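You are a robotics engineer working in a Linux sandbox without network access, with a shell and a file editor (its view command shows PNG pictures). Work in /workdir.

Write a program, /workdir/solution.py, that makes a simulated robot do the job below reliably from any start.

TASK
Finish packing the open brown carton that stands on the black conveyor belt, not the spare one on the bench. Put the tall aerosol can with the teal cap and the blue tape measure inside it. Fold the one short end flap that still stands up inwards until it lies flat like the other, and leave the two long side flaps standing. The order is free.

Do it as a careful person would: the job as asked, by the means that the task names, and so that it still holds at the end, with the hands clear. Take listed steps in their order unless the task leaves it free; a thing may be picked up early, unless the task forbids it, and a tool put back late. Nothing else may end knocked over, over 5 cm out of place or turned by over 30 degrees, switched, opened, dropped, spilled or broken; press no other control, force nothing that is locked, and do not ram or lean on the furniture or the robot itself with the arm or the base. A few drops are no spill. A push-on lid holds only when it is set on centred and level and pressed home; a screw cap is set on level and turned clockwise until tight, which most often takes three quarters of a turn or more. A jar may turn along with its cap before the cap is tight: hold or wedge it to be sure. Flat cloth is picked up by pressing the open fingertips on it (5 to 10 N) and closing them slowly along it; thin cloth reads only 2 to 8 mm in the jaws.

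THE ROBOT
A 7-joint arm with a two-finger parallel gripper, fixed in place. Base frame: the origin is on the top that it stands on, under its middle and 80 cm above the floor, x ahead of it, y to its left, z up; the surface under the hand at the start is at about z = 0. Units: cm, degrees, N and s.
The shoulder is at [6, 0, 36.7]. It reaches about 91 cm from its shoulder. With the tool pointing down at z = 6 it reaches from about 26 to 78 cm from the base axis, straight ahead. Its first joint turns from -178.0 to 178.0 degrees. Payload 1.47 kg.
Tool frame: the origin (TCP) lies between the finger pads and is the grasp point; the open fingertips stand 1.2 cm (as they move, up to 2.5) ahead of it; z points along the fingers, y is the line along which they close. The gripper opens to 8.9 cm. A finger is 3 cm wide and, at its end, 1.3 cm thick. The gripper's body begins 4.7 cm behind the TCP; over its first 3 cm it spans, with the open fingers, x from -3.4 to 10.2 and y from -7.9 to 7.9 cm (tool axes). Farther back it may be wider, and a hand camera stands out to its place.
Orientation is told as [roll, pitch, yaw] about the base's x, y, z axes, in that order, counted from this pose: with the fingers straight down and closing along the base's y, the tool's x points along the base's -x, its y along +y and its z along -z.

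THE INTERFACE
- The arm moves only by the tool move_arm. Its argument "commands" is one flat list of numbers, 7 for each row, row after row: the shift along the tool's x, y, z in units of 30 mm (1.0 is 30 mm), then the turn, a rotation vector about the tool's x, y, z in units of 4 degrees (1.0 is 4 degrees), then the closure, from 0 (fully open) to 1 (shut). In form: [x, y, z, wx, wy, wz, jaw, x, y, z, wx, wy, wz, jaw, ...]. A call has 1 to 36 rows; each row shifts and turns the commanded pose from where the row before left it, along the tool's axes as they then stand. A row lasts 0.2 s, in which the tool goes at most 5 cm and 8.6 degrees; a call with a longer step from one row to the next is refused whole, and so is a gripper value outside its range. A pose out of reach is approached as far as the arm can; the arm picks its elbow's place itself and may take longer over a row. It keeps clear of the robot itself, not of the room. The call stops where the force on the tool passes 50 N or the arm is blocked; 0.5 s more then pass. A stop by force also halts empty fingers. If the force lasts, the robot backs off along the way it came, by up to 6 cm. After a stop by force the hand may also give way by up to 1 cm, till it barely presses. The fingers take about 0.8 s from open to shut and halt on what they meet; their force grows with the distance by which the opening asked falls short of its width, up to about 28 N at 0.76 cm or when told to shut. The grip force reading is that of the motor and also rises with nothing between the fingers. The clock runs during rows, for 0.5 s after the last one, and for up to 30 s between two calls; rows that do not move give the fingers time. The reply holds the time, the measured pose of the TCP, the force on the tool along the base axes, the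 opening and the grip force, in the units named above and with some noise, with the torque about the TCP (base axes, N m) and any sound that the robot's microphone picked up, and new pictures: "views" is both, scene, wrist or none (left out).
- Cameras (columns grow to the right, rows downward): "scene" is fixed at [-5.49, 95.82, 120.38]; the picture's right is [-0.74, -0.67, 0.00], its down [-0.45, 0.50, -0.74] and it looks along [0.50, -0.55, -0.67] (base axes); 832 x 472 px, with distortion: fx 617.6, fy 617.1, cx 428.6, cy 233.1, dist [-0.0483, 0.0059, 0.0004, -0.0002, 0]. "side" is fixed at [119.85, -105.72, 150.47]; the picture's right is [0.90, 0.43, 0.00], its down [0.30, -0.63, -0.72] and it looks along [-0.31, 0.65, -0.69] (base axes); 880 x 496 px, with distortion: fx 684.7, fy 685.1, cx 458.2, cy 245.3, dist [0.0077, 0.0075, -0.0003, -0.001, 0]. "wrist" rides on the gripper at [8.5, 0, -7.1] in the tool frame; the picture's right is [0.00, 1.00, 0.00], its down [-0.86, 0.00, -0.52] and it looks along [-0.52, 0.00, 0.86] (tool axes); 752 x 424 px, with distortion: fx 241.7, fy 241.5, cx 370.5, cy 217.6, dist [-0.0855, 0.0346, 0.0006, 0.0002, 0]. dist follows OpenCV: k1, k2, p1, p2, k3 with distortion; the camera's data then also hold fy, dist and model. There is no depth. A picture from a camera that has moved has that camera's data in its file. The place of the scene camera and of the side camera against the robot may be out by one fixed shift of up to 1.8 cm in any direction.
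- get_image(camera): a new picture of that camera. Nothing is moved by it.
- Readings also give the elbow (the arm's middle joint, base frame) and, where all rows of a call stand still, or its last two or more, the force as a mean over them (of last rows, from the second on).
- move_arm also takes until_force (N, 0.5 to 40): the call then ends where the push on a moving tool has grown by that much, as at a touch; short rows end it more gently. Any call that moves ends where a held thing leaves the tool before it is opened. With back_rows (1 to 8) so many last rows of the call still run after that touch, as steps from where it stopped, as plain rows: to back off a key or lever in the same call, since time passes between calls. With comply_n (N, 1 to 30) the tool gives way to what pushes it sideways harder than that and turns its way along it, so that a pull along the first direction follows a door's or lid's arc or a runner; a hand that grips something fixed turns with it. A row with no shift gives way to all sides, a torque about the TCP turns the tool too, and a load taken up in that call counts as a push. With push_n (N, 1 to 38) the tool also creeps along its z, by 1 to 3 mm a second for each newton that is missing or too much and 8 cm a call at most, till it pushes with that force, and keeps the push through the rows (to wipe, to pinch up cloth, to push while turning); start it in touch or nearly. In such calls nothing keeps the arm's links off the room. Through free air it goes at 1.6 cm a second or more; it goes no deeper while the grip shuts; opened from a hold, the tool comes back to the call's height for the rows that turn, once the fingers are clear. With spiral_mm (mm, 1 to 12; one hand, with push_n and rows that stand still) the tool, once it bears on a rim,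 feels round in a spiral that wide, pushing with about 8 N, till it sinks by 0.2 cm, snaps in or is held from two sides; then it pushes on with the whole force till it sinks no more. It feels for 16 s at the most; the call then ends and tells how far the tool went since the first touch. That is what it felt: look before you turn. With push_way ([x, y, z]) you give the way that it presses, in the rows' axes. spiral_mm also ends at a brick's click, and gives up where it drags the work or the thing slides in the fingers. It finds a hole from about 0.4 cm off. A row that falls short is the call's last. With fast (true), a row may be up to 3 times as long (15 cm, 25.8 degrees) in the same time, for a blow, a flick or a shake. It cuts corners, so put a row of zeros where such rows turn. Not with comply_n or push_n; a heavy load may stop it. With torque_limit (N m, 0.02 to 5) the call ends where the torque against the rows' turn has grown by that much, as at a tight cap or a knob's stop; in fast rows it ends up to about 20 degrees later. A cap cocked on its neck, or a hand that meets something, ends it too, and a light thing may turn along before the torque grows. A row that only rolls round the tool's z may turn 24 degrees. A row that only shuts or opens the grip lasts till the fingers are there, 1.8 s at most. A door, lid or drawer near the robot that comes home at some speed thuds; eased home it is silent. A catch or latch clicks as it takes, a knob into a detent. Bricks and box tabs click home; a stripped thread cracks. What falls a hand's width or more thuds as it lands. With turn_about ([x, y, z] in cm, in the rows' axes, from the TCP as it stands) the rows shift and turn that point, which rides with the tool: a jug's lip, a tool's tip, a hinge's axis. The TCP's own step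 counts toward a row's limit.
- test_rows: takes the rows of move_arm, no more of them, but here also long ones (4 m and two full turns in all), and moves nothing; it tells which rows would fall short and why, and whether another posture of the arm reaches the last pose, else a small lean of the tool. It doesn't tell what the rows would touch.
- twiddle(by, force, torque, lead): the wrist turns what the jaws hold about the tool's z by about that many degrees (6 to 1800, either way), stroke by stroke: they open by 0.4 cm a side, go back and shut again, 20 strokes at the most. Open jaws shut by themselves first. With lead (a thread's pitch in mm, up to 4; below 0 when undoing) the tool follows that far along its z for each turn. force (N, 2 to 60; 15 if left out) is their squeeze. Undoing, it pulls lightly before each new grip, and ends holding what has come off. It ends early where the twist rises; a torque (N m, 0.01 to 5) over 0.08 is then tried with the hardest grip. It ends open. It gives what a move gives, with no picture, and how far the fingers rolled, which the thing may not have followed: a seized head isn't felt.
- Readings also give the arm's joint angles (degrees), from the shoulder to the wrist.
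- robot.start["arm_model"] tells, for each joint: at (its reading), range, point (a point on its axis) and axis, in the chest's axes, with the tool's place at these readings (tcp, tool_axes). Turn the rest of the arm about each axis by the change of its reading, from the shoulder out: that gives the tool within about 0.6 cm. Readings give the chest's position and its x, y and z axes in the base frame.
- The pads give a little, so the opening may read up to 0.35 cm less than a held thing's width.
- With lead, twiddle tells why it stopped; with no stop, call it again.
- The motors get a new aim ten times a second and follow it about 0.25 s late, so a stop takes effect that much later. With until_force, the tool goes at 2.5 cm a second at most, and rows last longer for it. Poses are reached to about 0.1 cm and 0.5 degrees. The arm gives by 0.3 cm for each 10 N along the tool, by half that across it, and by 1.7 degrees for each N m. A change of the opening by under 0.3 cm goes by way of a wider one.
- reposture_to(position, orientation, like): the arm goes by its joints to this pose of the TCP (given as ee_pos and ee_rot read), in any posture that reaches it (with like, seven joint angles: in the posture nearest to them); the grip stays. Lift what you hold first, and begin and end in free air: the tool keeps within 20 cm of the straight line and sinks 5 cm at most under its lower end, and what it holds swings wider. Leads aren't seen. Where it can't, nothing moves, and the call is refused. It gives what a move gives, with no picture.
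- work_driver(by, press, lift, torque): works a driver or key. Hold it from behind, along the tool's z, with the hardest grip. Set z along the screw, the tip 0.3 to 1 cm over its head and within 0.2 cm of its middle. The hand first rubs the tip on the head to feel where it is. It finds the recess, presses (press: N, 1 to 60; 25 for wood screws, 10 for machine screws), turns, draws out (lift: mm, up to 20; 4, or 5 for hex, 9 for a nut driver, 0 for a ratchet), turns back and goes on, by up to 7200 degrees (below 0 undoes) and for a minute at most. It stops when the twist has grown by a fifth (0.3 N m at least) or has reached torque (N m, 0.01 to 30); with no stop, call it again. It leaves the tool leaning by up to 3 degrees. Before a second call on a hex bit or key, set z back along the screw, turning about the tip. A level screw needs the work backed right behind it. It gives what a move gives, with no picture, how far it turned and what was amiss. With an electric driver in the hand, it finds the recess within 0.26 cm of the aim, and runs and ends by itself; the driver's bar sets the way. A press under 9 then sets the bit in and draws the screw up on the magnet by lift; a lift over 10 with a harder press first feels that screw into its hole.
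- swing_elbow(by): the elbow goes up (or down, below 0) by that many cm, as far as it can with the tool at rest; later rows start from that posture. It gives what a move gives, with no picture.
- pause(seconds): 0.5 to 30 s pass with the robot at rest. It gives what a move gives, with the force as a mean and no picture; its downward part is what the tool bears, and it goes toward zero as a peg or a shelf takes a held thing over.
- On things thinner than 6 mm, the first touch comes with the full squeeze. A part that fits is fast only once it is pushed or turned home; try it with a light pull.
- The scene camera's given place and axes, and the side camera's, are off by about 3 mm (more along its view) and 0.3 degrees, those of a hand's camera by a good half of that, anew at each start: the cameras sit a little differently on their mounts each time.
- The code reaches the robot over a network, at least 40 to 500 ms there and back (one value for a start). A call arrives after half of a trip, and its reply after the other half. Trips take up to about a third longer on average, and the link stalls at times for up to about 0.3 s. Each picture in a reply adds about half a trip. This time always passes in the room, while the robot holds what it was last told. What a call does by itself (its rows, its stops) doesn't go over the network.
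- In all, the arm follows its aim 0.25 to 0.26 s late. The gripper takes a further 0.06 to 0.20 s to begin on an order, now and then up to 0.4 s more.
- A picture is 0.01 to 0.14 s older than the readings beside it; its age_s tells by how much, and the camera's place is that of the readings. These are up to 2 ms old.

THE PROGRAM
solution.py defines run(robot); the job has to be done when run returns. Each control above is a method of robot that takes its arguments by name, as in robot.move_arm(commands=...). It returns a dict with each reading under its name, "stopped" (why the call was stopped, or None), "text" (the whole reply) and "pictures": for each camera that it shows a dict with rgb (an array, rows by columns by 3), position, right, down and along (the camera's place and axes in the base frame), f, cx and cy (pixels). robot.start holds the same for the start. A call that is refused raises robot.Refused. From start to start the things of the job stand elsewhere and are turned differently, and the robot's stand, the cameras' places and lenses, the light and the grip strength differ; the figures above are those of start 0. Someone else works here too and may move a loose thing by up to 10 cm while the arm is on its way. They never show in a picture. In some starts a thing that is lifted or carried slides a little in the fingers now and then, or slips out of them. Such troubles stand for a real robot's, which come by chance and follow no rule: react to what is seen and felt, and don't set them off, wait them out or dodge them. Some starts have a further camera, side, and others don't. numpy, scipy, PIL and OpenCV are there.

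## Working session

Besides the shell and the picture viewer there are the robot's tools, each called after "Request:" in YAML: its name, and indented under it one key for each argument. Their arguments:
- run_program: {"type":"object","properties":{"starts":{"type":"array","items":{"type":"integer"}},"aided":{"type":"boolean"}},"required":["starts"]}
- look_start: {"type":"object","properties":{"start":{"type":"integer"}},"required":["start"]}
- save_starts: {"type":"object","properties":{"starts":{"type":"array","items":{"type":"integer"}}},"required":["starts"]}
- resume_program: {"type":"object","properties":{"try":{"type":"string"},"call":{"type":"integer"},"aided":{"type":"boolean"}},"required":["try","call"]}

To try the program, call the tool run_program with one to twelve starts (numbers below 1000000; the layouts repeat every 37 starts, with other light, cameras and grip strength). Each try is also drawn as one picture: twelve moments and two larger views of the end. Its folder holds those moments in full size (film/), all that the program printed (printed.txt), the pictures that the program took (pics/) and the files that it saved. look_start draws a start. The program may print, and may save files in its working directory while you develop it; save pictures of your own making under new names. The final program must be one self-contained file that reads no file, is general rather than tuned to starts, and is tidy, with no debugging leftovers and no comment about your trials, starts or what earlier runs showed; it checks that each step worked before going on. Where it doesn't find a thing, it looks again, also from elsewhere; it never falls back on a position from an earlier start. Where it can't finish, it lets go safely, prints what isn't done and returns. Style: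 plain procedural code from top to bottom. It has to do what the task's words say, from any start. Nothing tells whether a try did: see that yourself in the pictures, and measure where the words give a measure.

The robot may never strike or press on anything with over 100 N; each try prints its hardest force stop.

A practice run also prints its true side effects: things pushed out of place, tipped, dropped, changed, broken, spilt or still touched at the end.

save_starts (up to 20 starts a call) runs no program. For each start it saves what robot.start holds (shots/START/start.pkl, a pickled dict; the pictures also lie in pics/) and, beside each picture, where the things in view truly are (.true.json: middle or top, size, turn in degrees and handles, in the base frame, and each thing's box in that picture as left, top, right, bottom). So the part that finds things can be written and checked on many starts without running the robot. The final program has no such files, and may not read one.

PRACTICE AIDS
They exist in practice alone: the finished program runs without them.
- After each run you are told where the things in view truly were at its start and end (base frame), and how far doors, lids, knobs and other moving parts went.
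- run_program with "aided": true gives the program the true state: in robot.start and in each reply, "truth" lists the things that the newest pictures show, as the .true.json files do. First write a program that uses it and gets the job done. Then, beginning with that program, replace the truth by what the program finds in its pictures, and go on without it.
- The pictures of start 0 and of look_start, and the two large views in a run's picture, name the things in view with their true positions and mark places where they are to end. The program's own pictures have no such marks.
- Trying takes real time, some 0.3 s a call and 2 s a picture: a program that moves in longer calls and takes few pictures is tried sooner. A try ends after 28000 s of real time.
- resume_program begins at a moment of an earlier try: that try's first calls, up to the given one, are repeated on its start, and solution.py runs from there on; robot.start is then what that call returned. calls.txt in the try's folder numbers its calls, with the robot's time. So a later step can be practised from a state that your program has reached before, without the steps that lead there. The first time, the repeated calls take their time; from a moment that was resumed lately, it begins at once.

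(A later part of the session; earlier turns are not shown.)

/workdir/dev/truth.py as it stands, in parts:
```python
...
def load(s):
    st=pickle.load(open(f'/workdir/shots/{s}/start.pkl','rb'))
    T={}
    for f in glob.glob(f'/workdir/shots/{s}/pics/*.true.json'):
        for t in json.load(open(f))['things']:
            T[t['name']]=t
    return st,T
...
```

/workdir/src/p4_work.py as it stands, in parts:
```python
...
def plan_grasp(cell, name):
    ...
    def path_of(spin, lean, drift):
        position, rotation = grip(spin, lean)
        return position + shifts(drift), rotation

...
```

Request:
run_program:
  starts: [21,300,301,302,303,304,305,306,307,308,309,310]

```text
start 21: the simulator could not run this start; take another

start 300: the program ran to its end; ended at 520 s after 243 calls; force stops 0; side effects: none; picture: runs/044_start300/film.png
truly, at the start (base frame, cm): contact cleaner can middle [72.4, -20.1, 7.5], turned -32.0 degrees; open carton top [38.3, 38.8, 0.8], turned -123.0 degrees; tape measure middle [35.7, -50.0, 2.7], turned 161.0 degrees; trailing flap of the open carton middle [47.8, 53.5, 30.9], turned to 3.0 degrees (shut 90.0, open 0.0); front flap of the open carton middle [28.2, 45.3, 31.4], turned to -2.0 degrees (shut 90.0, open 0.0); leading flap of the open carton middle [31.7, 28.7, 25.2], turned to 89.9 degrees (shut 90.0, open 0.0); arm tip roller middle [50.3, 50.3, 49.5], turned to -0.0 degrees (shut 0.0, open 360.0); back flap of the open carton middle [48.5, 32.2, 31.4], turned to -3.0 degrees (shut 90.0, open 0.0)
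truly, at the end (base frame, cm): contact cleaner can middle [40.9, 46.9, 8.9], turned -14.0 degrees; open carton top [38.4, 38.9, 0.8], turned -123.0 degrees; tape measure middle [43.8, 37.4, 4.1], turned -71.0 degrees; trailing flap of the open carton middle [45.1, 48.9, 25.2], turned to 89.6 degrees (shut 90.0, open 0.0); arm tip roller middle [50.3, 50.3, 49.5], turned to -0.0 degrees (shut 0.0, open 360.0); folding arm middle [62.7, 62.7, 58.6], turned to -0.0 degrees (shut 0.0, open 70.0); front flap of the open carton middle [28.4, 45.5, 31.4], turned to -2.0 degrees (shut 90.0, open 0.0); back flap of the open carton middle [48.3, 32.4, 31.4], turned to 0.4 degrees (shut 90.0, open 0.0); leading flap of the open carton middle [31.8, 28.8, 25.2], turned to 89.3 degrees (shut 90.0, open 0.0); lid middle [40.9, 46.9, 16.1], turned -14.0 degrees
truly, parts that move: trailing flap of the open carton turns from 90 (shut) to 0 (open) degrees: 3 at the start, 3 to 93.7 on the way, 89.6 at the end; front flap of the open carton turns from 90 (shut) to 0 (open) degrees: -2 at the start, -2 to -2 on the way, -2 at the end; leading flap of the open carton turns from 90 (shut) to 0 (open) degrees: 89.9 at the start, 89.3 to 89.9 on the way, 89.3 at the end; arm tip roller turns from 0 (shut) to 360 (open) degrees: -0 at the start, -0 to -0 on the way, -0 at the end; back flap of the open carton turns from 90 (shut) to 0 (open) degrees: -3 at the start, -6.9 to 0.4 on the way, 0.4 at the end; folding arm turns from 0 (shut) to 70 (open) degrees: -0 at the start, -0 to -0 on the way, -0 at the end; main switch turns from 0 (shut) to 90 (open) degrees: 90 at the start, 90 to 90 on the way, 90 at the end; air valve turns from 0 (shut) to 90 (open) degrees: 90 at the start, 90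 to 90 on the way, 90 at the end
Done: both things are packed and the flap lies flat.

start 301: the program ran to its end; ended at 366 s after 175 calls; force stops 0; side effects: none; picture: runs/044_start301/film.png
truly, at the start (base frame, cm): contact cleaner can middle [60.0, -23.1, 7.5], turned 103.0 degrees; tape measure middle [50.1, -38.0, 2.7], turned 170.0 degrees; trailing flap of the open carton middle [32.6, 18.8, 30.9], turned to 3.0 degrees (shut 90.0, open 0.0); front flap of the open carton middle [47.9, 33.6, 31.4], turned to -2.0 degrees (shut 90.0, open 0.0); back flap of the open carton middle [24.3, 38.4, 31.4], turned to -3.0 degrees (shut 90.0, open 0.0); main switch middle [55.2, 11.3, 6.6], turned to 90.0 degrees (shut 0.0, open 90.0)
truly, at the end (base frame, cm): contact cleaner can middle [36.0, 33.5, 8.9], turned 35.0 degrees; tape measure middle [39.2, 24.5, 4.1], turned 11.0 degrees; trailing flap of the open carton middle [33.7, 24.2, 25.1], turned to 90.1 degrees (shut 90.0, open 0.0); back flap of the open carton middle [24.3, 38.4, 31.4], turned to -3.0 degrees (shut 90.0, open 0.0); front flap of the open carton middle [47.9, 33.6, 31.4], turned to -2.0 degrees (shut 90.0, open 0.0); leading flap of the open carton middle [38.5, 47.8, 25.2], turned to 89.5 degrees (shut 90.0, open 0.0); lid middle [36.0, 33.5, 16.1], turned 35.0 degrees
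truly, parts that move: trailing flap of the open carton turns from 90 (shut) to 0 (open) degrees: 3 at the start, 3 to 94.4 on the way, 90.1 at the end; front flap of the open carton turns from 90 (shut) to 0 (open) degrees: -2 at the start, -2 to -2 on the way, -2 at the end; back flap of the open carton turns from 90 (shut) to 0 (open) degrees: -3 at the start, -3 to -3 on the way, -3 at the end; main switch turns from 0 (shut) to 90 (open) degrees: 90 at the start, 90 to 90 on the way, 90 at the end; start button slides from 0 (shut) to 5 (open) mm: -0 at the start, -0 to -0 on the way, -0 at the end; air valve turns from 0 (shut) to 90 (open) degrees: 90 at the start, 90 to 90 on the way, 90 at the end; stop button slides from 0 (shut) to 5 (open) mm: -0 at the start, -0 to -0 on the way, -0 at the end; reset button slides from 0 (shut) to 5 (open) mm: -0 at the start, -0 to -0 on the way, -0 at the end
Done: both things are packed and the flap lies flat.

start 302: the program ran to its end; ended at 332 s after 174 calls; force stops 0; side effects: none; picture: runs/044_start302/film.png
truly, at the start (base frame, cm): contact cleaner can middle [59.9, -24.8, 7.5], turned 87.0 degrees; tape measure middle [45.5, -42.6, 2.7], turned -59.0 degrees; trailing flap of the open carton middle [51.6, 27.8, 30.9], turned to 3.0 degrees (shut 90.0, open 0.0); back flap of the open carton middle [32.5, 18.3, 31.4], turned to -3.0 degrees (shut 90.0, open 0.0); lid middle [59.9, -24.8, 14.7], turned 87.0 degrees; light bulb box middle [32.8, -22.9, 5.3], turned 49.0 degrees
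truly, at the end (base frame, cm): contact cleaner can middle [36.8, 32.0, 8.9], turned 62.0 degrees; trailing flap of the open carton middle [46.2, 28.6, 25.1], turned to 90.1 degrees (shut 90.0, open 0.0); arm tip roller middle [50.3, 50.3, 49.5], turned to -0.0 degrees (shut 0.0, open 360.0); back flap of the open carton middle [32.5, 18.3, 31.4], turned to -3.0 degrees (shut 90.0, open 0.0); front flap of the open carton middle [36.1, 42.2, 31.4], turned to -2.0 degrees (shut 90.0, open 0.0); folding arm middle [62.7, 62.7, 58.6], turned to -0.0 degrees (shut 0.0, open 70.0); leading flap of the open carton middle [22.4, 32.1, 25.2], turned to 89.5 degrees (shut 90.0, open 0.0)
truly, parts that move: trailing flap of the open carton turns from 90 (shut) to 0 (open) degrees: 3 at the start, 3 to 93.1 on the way, 90.1 at the end; back flap of the open carton turns from 90 (shut) to 0 (open) degrees: -3 at the start, -3 to -3 on the way, -3 at the end; start button slides from 0 (shut) to 5 (open) mm: -0 at the start, -0 to -0 on the way, -0 at the end; main switch turns from 0 (shut) to 90 (open) degrees: 90 at the start, 90 to 90 on the way, 90 at the end; stop button slides from 0 (shut) to 5 (open) mm: -0 at the start, -0 to -0 on the way, -0 at the end; reset button slides from 0 (shut) to 5 (open) mm: -0 at the start, -0 to -0 on the way, -0 at the end; air valve turns from 0 (shut) to 90 (open) degrees: 90 at the start, 90 to 90 on the way, 90 at the end; jog button slides from 0 (shut) to 5 (open) mm: -0 at the start, -0 to -0 on the way, -0 at the end
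Done: both things are packed and the flap lies flat.

start 303: the program ran to its end; ended at 470 s after 247 calls; force stops 0; side effects: none; picture: runs/044_start303/film.png
truly, at the start (base frame, cm): contact cleaner can middle [53.6, -31.4, 7.5], turned 166.0 degrees; tape measure middle [37.5, -42.3, 2.7], turned 94.0 degrees; trailing flap of the open carton middle [33.8, 22.9, 30.9], turned to 3.0 degrees (shut 90.0, open 0.0); lid middle [53.6, -31.4, 14.7], turned 166.0 degrees; light bulb box middle [45.7, -16.0, 5.3], turned 53.0 degrees
truly, at the end (base frame, cm): contact cleaner can middle [32.7, 37.1, 8.9], turned 159.0 degrees; trailing flap of the open carton middle [34.7, 28.3, 25.1], turned to 90.0 degrees (shut 90.0, open 0.0); arm tip roller middle [50.3, 50.3, 49.5], turned to -0.0 degrees (shut 0.0, open 360.0); back flap of the open carton middle [24.8, 42.2, 31.4], turned to -3.0 degrees (shut 90.0, open 0.0); front flap of the open carton middle [48.6, 38.1, 31.4], turned to -2.0 degrees (shut 90.0, open 0.0); leading flap of the open carton middle [38.8, 52.0, 25.2], turned to 89.5 degrees (shut 90.0, open 0.0); lid middle [32.7, 37.1, 16.1], turned 159.0 degrees; folding arm middle [62.7, 62.7, 58.6], turned to -0.0 degrees (shut 0.0, open 70.0)
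truly, parts that move: trailing flap of the open carton turns from 90 (shut) to 0 (open) degrees: 3 at the start, 3 to 93.7 on the way, 90 at the end; start button slides from 0 (shut) to 5 (open) mm: -0 at the start, -0 to -0 on the way, -0 at the end; main switch turns from 0 (shut) to 90 (open) degrees: 90 at the start, 90 to 90 on the way, 90 at the end; stop button slides from 0 (shut) to 5 (open) mm: -0 at the start, -0 to -0 on the way, -0 at the end; air valve turns from 0 (shut) to 90 (open) degrees: 90 at the start, 90 to 90 on the way, 90 at the end; reset button slides from 0 (shut) to 5 (open) mm: -0 at the start, -0 to -0 on the way, -0 at the end; front flap of the open carton turns from 90 (shut) to 0 (open) degrees: -2 at the start, -2 to -2 on the way, -2 at the end; jog button slides from 0 (shut) to 5 (open) mm: -0 at the start, -0 to -0 on the way, -0 at the end
The tape measure slipped out of the fingers.
The tape measure slipped out of the fingers.
Done: both things are packed and the flap lies flat.

start 304: the program ran to its end; ended at 339 s after 170 calls; force stops 0; side effects: none; picture: runs/044_start304/film.png
truly, at the start (base frame, cm): contact cleaner can middle [75.0, -12.7, 7.5], turned 144.0 degrees; open carton top [38.0, 34.9, 0.8], turned 175.0 degrees; tape measure middle [45.5, -40.2, 2.7], turned -105.0 degrees; trailing flap of the open carton middle [55.5, 33.4, 30.9], turned to 3.0 degrees (shut 90.0, open 0.0); back flap of the open carton middle [37.0, 22.8, 31.4], turned to -3.0 degrees (shut 90.0, open 0.0); arm tip roller middle [50.3, 50.3, 49.5], turned to -0.0 degrees (shut 0.0, open 360.0); front flap of the open carton middle [39.1, 46.9, 31.4], turned to -2.0 degrees (shut 90.0, open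 0.0); leading flap of the open carton middle [26.0, 36.0, 25.2], turned to 89.9 degrees (shut 90.0, open 0.0); folding arm middle [62.7, 62.7, 58.6], turned to -0.0 degrees (shut 0.0, open 70.0)
truly, at the end (base frame, cm): contact cleaner can middle [43.8, 37.4, 8.9], turned 118.0 degrees; tape measure middle [38.1, 29.6, 4.1], turned 99.0 degrees; trailing flap of the open carton middle [50.1, 33.9, 25.1], turned to 90.1 degrees (shut 90.0, open 0.0); arm tip roller middle [50.3, 50.3, 49.5], turned to -0.0 degrees (shut 0.0, open 360.0); back flap of the open carton middle [37.0, 22.8, 31.4], turned to -3.0 degrees (shut 90.0, open 0.0); folding arm middle [62.7, 62.7, 58.6], turned to -0.0 degrees (shut 0.0, open 70.0); front flap of the open carton middle [39.1, 46.9, 31.4], turned to -2.0 degrees (shut 90.0, open 0.0); leading flap of the open carton middle [26.0, 36.0, 25.2], turned to 89.4 degrees (shut 90.0, open 0.0); lid middle [43.8, 37.4, 16.1], turned 118.0 degrees
truly, parts that move: trailing flap of the open carton turns from 90 (shut) to 0 (open) degrees: 3 at the start, 3 to 94.6 on the way, 90.1 at the end; back flap of the open carton turns from 90 (shut) to 0 (open) degrees: -3 at the start, -3 to -3 on the way, -3 at the end; arm tip roller turns from 0 (shut) to 360 (open) degrees: -0 at the start, -0 to -0 on the way, -0 at the end; front flap of the open carton turns from 90 (shut) to 0 (open) degrees: -2 at the start, -2 to -2 on the way, -2 at the end; leading flap of the open carton turns from 90 (shut) to 0 (open) degrees: 89.9 at the start, 89.4 to 89.9 on the way, 89.4 at the end; folding arm turns from 0 (shut) to 70 (open) degrees: -0 at the start, -0 to -0 on the way, -0 at the end; main switch turns from 0 (shut) to 90 (open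) degrees: 90 at the start, 90 to 90 on the way, 90 at the end; air valve turns from 0 (shut) to 90 (open) degrees: 90 at the start, 90 to 90 on the way, 90 at the end
Done: both things are packed and the flap lies flat.

start 305: the program ran to its end; ended at 360 s after 183 calls; force stops 0; side effects: none; picture: runs/044_start305/film.png
truly, at the start (base frame, cm): contact cleaner can middle [61.3, -28.9, 7.5], turned -89.0 degrees; open carton top [27.8, 30.0, 0.8], turned -90.0 degrees; tape measure middle [35.2, -51.1, 2.7], turned -7.0 degrees; trailing flap of the open carton middle [27.7, 47.6, 30.9], turned to 3.0 degrees (shut 90.0, open 0.0); leading flap of the open carton middle [27.8, 18.0, 25.2], turned to 89.9 degrees (shut 90.0, open 0.0); back flap of the open carton middle [39.9, 30.1, 31.4], turned to -3.0 degrees (shut 90.0, open 0.0)
truly, at the end (base frame, cm): contact cleaner can middle [26.2, 39.0, 8.9], turned -111.0 degrees; tape measure middle [32.2, 31.7, 4.1], turned 121.0 degrees; trailing flap of the open carton middle [27.8, 42.1, 25.1], turned to 90.1 degrees (shut 90.0, open 0.0); arm tip roller middle [50.3, 50.3, 49.5], turned to -0.0 degrees (shut 0.0, open 360.0); front flap of the open carton middle [15.8, 30.0, 31.4], turned to -2.0 degrees (shut 90.0, open 0.0); back flap of the open carton middle [39.9, 30.1, 31.4], turned to -3.0 degrees (shut 90.0, open 0.0); leading flap of the open carton middle [27.8, 18.0, 25.2], turned to 89.5 degrees (shut 90.0, open 0.0); folding arm middle [62.7, 62.7, 58.6], turned to -0.0 degrees (shut 0.0, open 70.0); lid middle [26.2, 39.0, 16.1], turned -111.0 degrees
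truly, parts that move: trailing flap of the open carton turns from 90 (shut) to 0 (open) degrees: 3 at the start, 3 to 94.4 on the way, 90.1 at the end; leading flap of the open carton turns from 90 (shut) to 0 (open) degrees: 89.9 at the start, 89.5 to 89.9 on the way, 89.5 at the end; back flap of the open carton turns from 90 (shut) to 0 (open) degrees: -3 at the start, -3 to -3 on the way, -3 at the end; stop button slides from 0 (shut) to 5 (open) mm: -0 at the start, -0 to -0 on the way, -0 at the end; reset button slides from 0 (shut) to 5 (open) mm: -0 at the start, -0 to -0 on the way, -0 at the end; start button slides from 0 (shut) to 5 (open) mm: -0 at the start, -0 to -0 on the way, -0 at the end; air valve turns from 0 (shut) to 90 (open) degrees: 90 at the start, 90 to 90 on the way, 90 at the end; main switch turns from 0 (shut) to 90 (open) degrees: 90 at the start, 90 to 90 on the way, 90 at the end
Done: both things are packed and the flap lies flat.

start 306: the program ran to its end; ended at 601 s after 268 calls; force stops 0; side effects: none; picture: runs/044_start306/film.png
truly, at the start (base frame, cm): contact cleaner can middle [39.2, -62.2, 8.1], turned -178.0 degrees; open carton top [83.4, -22.6, 1.4], turned -31.0 degrees; tape measure middle [32.6, -43.6, 3.3], turned 6.0 degrees; trailing flap of the open carton middle [68.4, -13.6, 31.5], turned to 3.0 degrees (shut 90.0, open 0.0); leading flap of the spare carton middle [50.3, 30.3, 30.9], turned to 6.0 degrees (shut 90.0, open 0.0); front flap of the spare carton middle [29.4, 33.7, 31.3], turned to -6.0 degrees (shut 90.0, open 0.0)
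truly, at the end (base frame, cm): contact cleaner can middle [79.3, -16.3, 9.5], turned -117.0 degrees; open carton top [83.3, -21.3, 1.4], turned -29.0 degrees; tape measure middle [75.7, -23.4, 4.7], turned -119.0 degrees; trailing flap of the open carton middle [72.7, -15.5, 25.8], turned to 89.5 degrees (shut 90.0, open 0.0); front flap of the open carton middle [77.4, -31.9, 32.0], turned to -2.9 degrees (shut 90.0, open 0.0); back flap of the open carton middle [89.2, -10.7, 32.0], turned to -3.0 degrees (shut 90.0, open 0.0); lid middle [79.3, -16.3, 16.7], turned -117.0 degrees; leading flap of the open carton middle [93.8, -27.1, 25.8], turned to 89.3 degrees (shut 90.0, open 0.0)
truly, parts that move: trailing flap of the open carton turns from 90 (shut) to 0 (open) degrees: 3 at the start, 3 to 92.1 on the way, 89.5 at the end; leading flap of the spare carton turns from 90 (shut) to 0 (open) degrees: 6 at the start, 6 to 6 on the way, 6 at the end; front flap of the spare carton turns from 90 (shut) to 0 (open) degrees: -6 at the start, -6 to -6 on the way, -6 at the end; front flap of the open carton turns from 90 (shut) to 0 (open) degrees: -2 at the start, -3.6 to -1.4 on the way, -2.9 at the end; back flap of the open carton turns from 90 (shut) to 0 (open) degrees: -3 at the start, -3 to -3 on the way, -3 at the end; leading flap of the open carton turns from 90 (shut) to 0 (open) degrees: 89.9 at the start, 89.3 to 89.9 on the way, 89.3 at the end; arm tip roller turns from 0 (shut) to 360 (open) degrees: -0 at the start, -0 to -0 on the way, -0 at the end; start button slides from 0 (shut) to 5 (open) mm: -0 at the start, -0 to -0 on the way, -0 at the end
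Done: both things are packed and the flap lies flat.

start 307: the program ran to its end; ended at 778 s after 367 calls; force stops 0; side effects: none; picture: runs/044_start307/film.png
truly, at the start (base frame, cm): contact cleaner can middle [53.8, -69.3, 8.1], turned 68.0 degrees; tape measure middle [34.2, -43.1, 3.3], turned 54.0 degrees; trailing flap of the open carton middle [72.1, -13.7, 31.5], turned to 3.0 degrees (shut 90.0, open 0.0)
truly, at the end (base frame, cm): contact cleaner can middle [81.0, -5.3, 9.5], turned 45.0 degrees; trailing flap of the open carton middle [77.1, -11.4, 25.8], turned to 89.8 degrees (shut 90.0, open 0.0); back flap of the open carton middle [84.9, 3.6, 32.0], turned to -0.0 degrees (shut 90.0, open 0.0); front flap of the open carton middle [92.2, -19.1, 32.0], turned to -2.0 degrees (shut 90.0, open 0.0); lid middle [81.0, -5.3, 16.7], turned 45.0 degrees; leading flap of the open carton middle [100.0, -4.0, 25.8], turned to 89.3 degrees (shut 90.0, open 0.0)
truly, parts that move: trailing flap of the open carton turns from 90 (shut) to 0 (open) degrees: 3 at the start, 3 to 94.9 on the way, 89.8 at the end; front flap of the open carton turns from 90 (shut) to 0 (open) degrees: -2 at the start, -2 to -2 on the way, -2 at the end; start button slides from 0 (shut) to 5 (open) mm: -0 at the start, -0 to -0 on the way, -0 at the end; main switch turns from 0 (shut) to 90 (open) degrees: 90 at the start, 90 to 90 on the way, 90 at the end; stop button slides from 0 (shut) to 5 (open) mm: -0 at the start, -0 to -0 on the way, -0 at the end; reset button slides from 0 (shut) to 5 (open) mm: -0 at the start, -0 to -0 on the way, -0 at the end; air valve turns from 0 (shut) to 90 (open) degrees: 90 at the start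, 90 to 90 on the way, 90 at the end; jog button slides from 0 (shut) to 5 (open) mm: -0 at the start, -0 to -0 on the way, -0 at the end
The tape measure slipped out of the fingers.
The tape measure slipped out of the fingers.
Done: both things are packed and the flap lies flat.

start 308: the program ran to its end; ended at 376 s after 196 calls; force stops 0; side effects: none; picture: runs/044_start308/film.png
truly, at the start (base frame, cm): contact cleaner can middle [50.6, -44.1, 7.5], turned 134.0 degrees; tape measure middle [37.9, -54.0, 2.7], turned 40.0 degrees; trailing flap of the open carton middle [47.3, 60.1, 30.9], turned to 3.0 degrees (shut 90.0, open 0.0)
truly, at the end (base frame, cm): contact cleaner can middle [40.1, 44.9, 8.9], turned -81.0 degrees; trailing flap of the open carton middle [44.7, 55.3, 25.1], turned to 90.1 degrees (shut 90.0, open 0.0); arm tip roller middle [50.3, 50.3, 49.5], turned to -0.0 degrees (shut 0.0, open 360.0); folding arm middle [62.7, 62.7, 58.6], turned to -0.0 degrees (shut 0.0, open 70.0); front flap of the open carton middle [28.3, 50.6, 31.4], turned to -2.0 degrees (shut 90.0, open 0.0); back flap of the open carton middle [49.4, 38.9, 31.4], turned to -3.0 degrees (shut 90.0, open 0.0); leading flap of the open carton middle [33.0, 34.2, 25.2], turned to 89.5 degrees (shut 90.0, open 0.0); lid middle [40.1, 44.9, 16.1], turned -81.0 degrees; rear emergency stop middle [23.3, 87.7, 60.6], slid to 0.0 (shut 0.0, open 0.8)
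truly, parts that move: trailing flap of the open carton turns from 90 (shut) to 0 (open) degrees: 3 at the start, 3 to 92.7 on the way, 90.1 at the end; start button slides from 0 (shut) to 5 (open) mm: -0 at the start, -0 to -0 on the way, -0 at the end; main switch turns from 0 (shut) to 90 (open) degrees: 90 at the start, 90 to 90 on the way, 90 at the end; stop button slides from 0 (shut) to 5 (open) mm: -0 at the start, -0 to -0 on the way, -0 at the end; back flap of the open carton turns from 90 (shut) to 0 (open) degrees: -3 at the start, -3 to -3 on the way, -3 at the end; air valve turns from 0 (shut) to 90 (open) degrees: 90 at the start, 90 to 90 on the way, 90 at the end; reset button slides from 0 (shut) to 5 (open) mm: -0 at the start, -0 to -0 on the way, -0 at the end; speed dial turns from 0 (shut) to 90 (open) degrees: 45 at the start, 45 to 45 on the way, 45 at the end
The tape measure slipped out of the fingers.
Done: both things are packed and the flap lies flat.

start 309: the program ran to its end; ended at 367 s after 194 calls; force stops 0; side effects: none; picture: runs/044_start309/film.png
truly, at the start (base frame, cm): contact cleaner can middle [59.4, -34.0, 7.5], turned -19.0 degrees; open carton top [30.2, 42.8, 0.8], turned -130.0 degrees; tape measure middle [47.6, -42.4, 2.7], turned 79.0 degrees; trailing flap of the open carton middle [41.5, 56.1, 30.9], turned to 3.0 degrees (shut 90.0, open 0.0); back flap of the open carton middle [39.4, 34.9, 31.4], turned to -3.0 degrees (shut 90.0, open 0.0); arm tip roller middle [50.3, 50.3, 49.5], turned to -0.0 degrees (shut 0.0, open 360.0); front flap of the open carton middle [21.0, 50.6, 31.4], turned to -2.0 degrees (shut 90.0, open 0.0); leading flap of the open carton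 middle [22.4, 33.6, 25.2], turned to 89.9 degrees (shut 90.0, open 0.0); folding arm middle [62.7, 62.7, 58.6], turned to -0.0 degrees (shut 0.0, open 70.0); open carton middle [30.2, 42.8, 12.8], turned -130.0 degrees
truly, at the end (base frame, cm): contact cleaner can middle [36.2, 45.6, 8.9], turned 173.0 degrees; open carton top [30.2, 42.8, 0.8], turned -130.0 degrees; tape measure middle [27.2, 45.0, 4.1], turned -165.0 degrees; trailing flap of the open carton middle [38.0, 52.0, 25.1], turned to 90.1 degrees (shut 90.0, open 0.0); arm tip roller middle [50.3, 50.3, 49.5], turned to -0.0 degrees (shut 0.0, open 360.0); folding arm middle [62.7, 62.7, 58.6], turned to -0.0 degrees (shut 0.0, open 70.0); back flap of the open carton middle [39.4, 34.9, 31.4], turned to -3.0 degrees (shut 90.0, open 0.0); front flap of the open carton middle [21.0, 50.6, 31.4], turned to -2.0 degrees (shut 90.0, open 0.0); leading flap of the open carton middle [22.4, 33.6, 25.2], turned to 89.5 degrees (shut 90.0, open 0.0); rear emergency stop middle [23.3, 87.7, 60.6], slid to 0.0 (shut 0.0, open 0.8); lid middle [36.2, 45.6, 16.1], turned 173.0 degrees
truly, parts that move: trailing flap of the open carton turns from 90 (shut) to 0 (open) degrees: 3 at the start, 0.8 to 93.3 on the way, 90.1 at the end; back flap of the open carton turns from 90 (shut) to 0 (open) degrees: -3 at the start, -3 to -3 on the way, -3 at the end; arm tip roller turns from 0 (shut) to 360 (open) degrees: -0 at the start, -0 to -0 on the way, -0 at the end; front flap of the open carton turns from 90 (shut) to 0 (open) degrees: -2 at the start, -2 to -2 on the way, -2 at the end; leading flap of the open carton turns from 90 (shut) to 0 (open) degrees: 89.9 at the start, 89.5 to 89.9 on the way,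 89.5 at the end; folding arm turns from 0 (shut) to 70 (open) degrees: -0 at the start, -0 to -0 on the way, -0 at the end; air valve turns from 0 (shut) to 90 (open) degrees: 90 at the start, 90 to 90 on the way, 90 at the end; main switch turns from 0 (shut) to 90 (open) degrees: 90 at the start, 90 to 90 on the way, 90 at the end
Done: both things are packed and the flap lies flat.

start 310: the program ran to its end; ended at 326 s after 171 calls; force stops 0; side effects: none; picture: runs/044_start310/film.png
truly, at the start (base frame, cm): contact cleaner can middle [57.1, -33.3, 7.5], turned -113.0 degrees; tape measure middle [45.4, -43.9, 2.7], turned -150.0 degrees; trailing flap of the open carton middle [27.6, 49.3, 30.9], turned to 3.0 degrees (shut 90.0, open 0.0); front flap of the open carton middle [33.2, 28.8, 31.4], turned to -2.0 degrees (shut 90.0, open 0.0); arm tip roller middle [50.3, 50.3, 49.5], turned to -0.0 degrees (shut 0.0, open 360.0); back flap of the open carton middle [48.8, 47.2, 31.4], turned to -3.0 degrees (shut 90.0, open 0.0)
truly, at the end (base frame, cm): contact cleaner can middle [34.7, 45.0, 8.9], turned -157.0 degrees; tape measure middle [43.1, 39.9, 4.1], turned -60.0 degrees; trailing flap of the open carton middle [31.7, 45.7, 25.1], turned to 90.1 degrees (shut 90.0, open 0.0); arm tip roller middle [50.3, 50.3, 49.5], turned to -0.0 degrees (shut 0.0, open 360.0); front flap of the open carton middle [33.2, 28.8, 31.4], turned to -2.0 degrees (shut 90.0, open 0.0); back flap of the open carton middle [48.8, 47.2, 31.4], turned to -3.0 degrees (shut 90.0, open 0.0); folding arm middle [62.7, 62.7, 58.6], turned to -0.0 degrees (shut 0.0, open 70.0); leading flap of the open carton middle [50.2, 30.2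, 25.2], turned to 89.5 degrees (shut 90.0, open 0.0); lid middle [34.7, 45.0, 16.1], turned -157.0 degrees
truly, parts that move: trailing flap of the open carton turns from 90 (shut) to 0 (open) degrees: 3 at the start, 3 to 94.2 on the way, 90.1 at the end; front flap of the open carton turns from 90 (shut) to 0 (open) degrees: -2 at the start, -2 to -2 on the way, -2 at the end; arm tip roller turns from 0 (shut) to 360 (open) degrees: -0 at the start, -0 to -0 on the way, -0 at the end; back flap of the open carton turns from 90 (shut) to 0 (open) degrees: -3 at the start, -3 to -3 on the way, -3 at the end; leading flap of the open carton turns from 90 (shut) to 0 (open) degrees: 89.9 at the start, 89.5 to 89.9 on the way, 89.5 at the end; folding arm turns from 0 (shut) to 70 (open) degrees: -0 at the start, -0 to -0 on the way, -0 at the end; air valve turns from 0 (shut) to 90 (open) degrees: 90 at the start, 90 to 90 on the way, 90 at the end; main switch turns from 0 (shut) to 90 (open) degrees: 90 at the start, 90 to 90 on the way, 90 at the end
Done: both things are packed and the flap lies flat.
```

```bash
cd /workdir; cat > dev/inside.py <<'EOF'
# inside.py OUT RUN:x:y ... -> last pictures through the opening, brightened
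import sys,glob,json,numpy as np,cv2
tiles=[]
for a in sys.argv[2:]:
    run,x,y=a.split(':'); L=[]
    for f in sorted(glob.glob(f'/workdir/runs/{run}/pics/*_wrist.json')):
        j=json.load(open(f)); j=j.get('camera',j) if isinstance(j.get('camera'),dict) else j
        p=np.array(j['position']); al=np.array(j['along'])
        if 48<p[2]<60 and al[2]<-.9 and np.hypot(p[0]-float(x),p[1]-float(y))<(45 if float(x)>60 else 22): L.append(f)
    row=[]
    for f in L[-4:]:
        im=cv2.imread(f[:-5]+'.png')[112:332,250:500]
        im=np.uint8(255*(im/255.)**.5); cv2.putText(im,run[-3:]+' '+f.split('/')[-1][:3],(3,14),0,.5,(0,255,255),1); row.append(im)
    row+=[np.zeros((220,250,3),np.uint8)]*(4-len(row)); tiles.append(np.hstack(row))
cv2.imwrite(sys.argv[1],np.vstack(tiles))
EOF
python dev/inside.py m/in044.png 044_start302:34:30 044_start303:37:40 044_start307:88:-8 044_start308:39:45
```

```text
(no output)
```

View /workdir/m/in044.png

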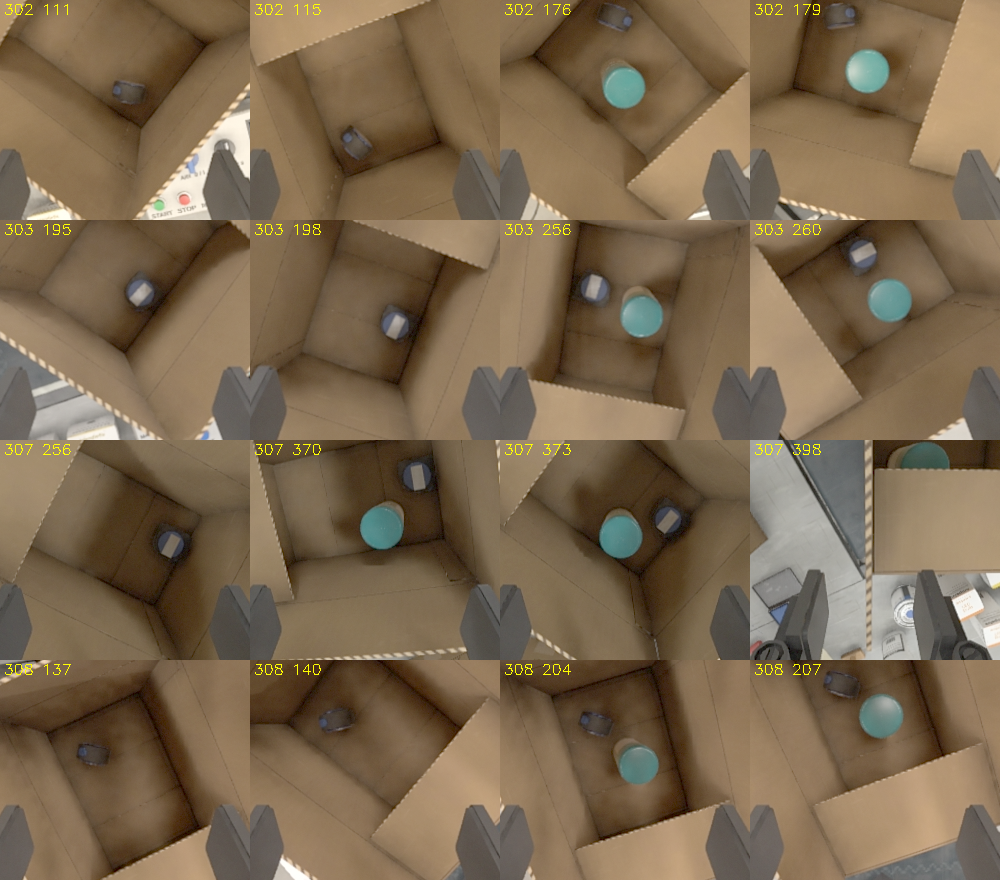

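```bash
cd /workdir && cmp solution.py dev/built_044.py && echo same && wc -l solution.py && python -m py_compile solution.py && echo compiles && grep -n -i -E "open\(|pickle|truth|\.json|imwrite|np\.load|np\.save" solution.py; ls
```

```text
same
1380 solution.py
compiles
__pycache__
dev
m
pics
runs
shots
solution.py
src
start0
```

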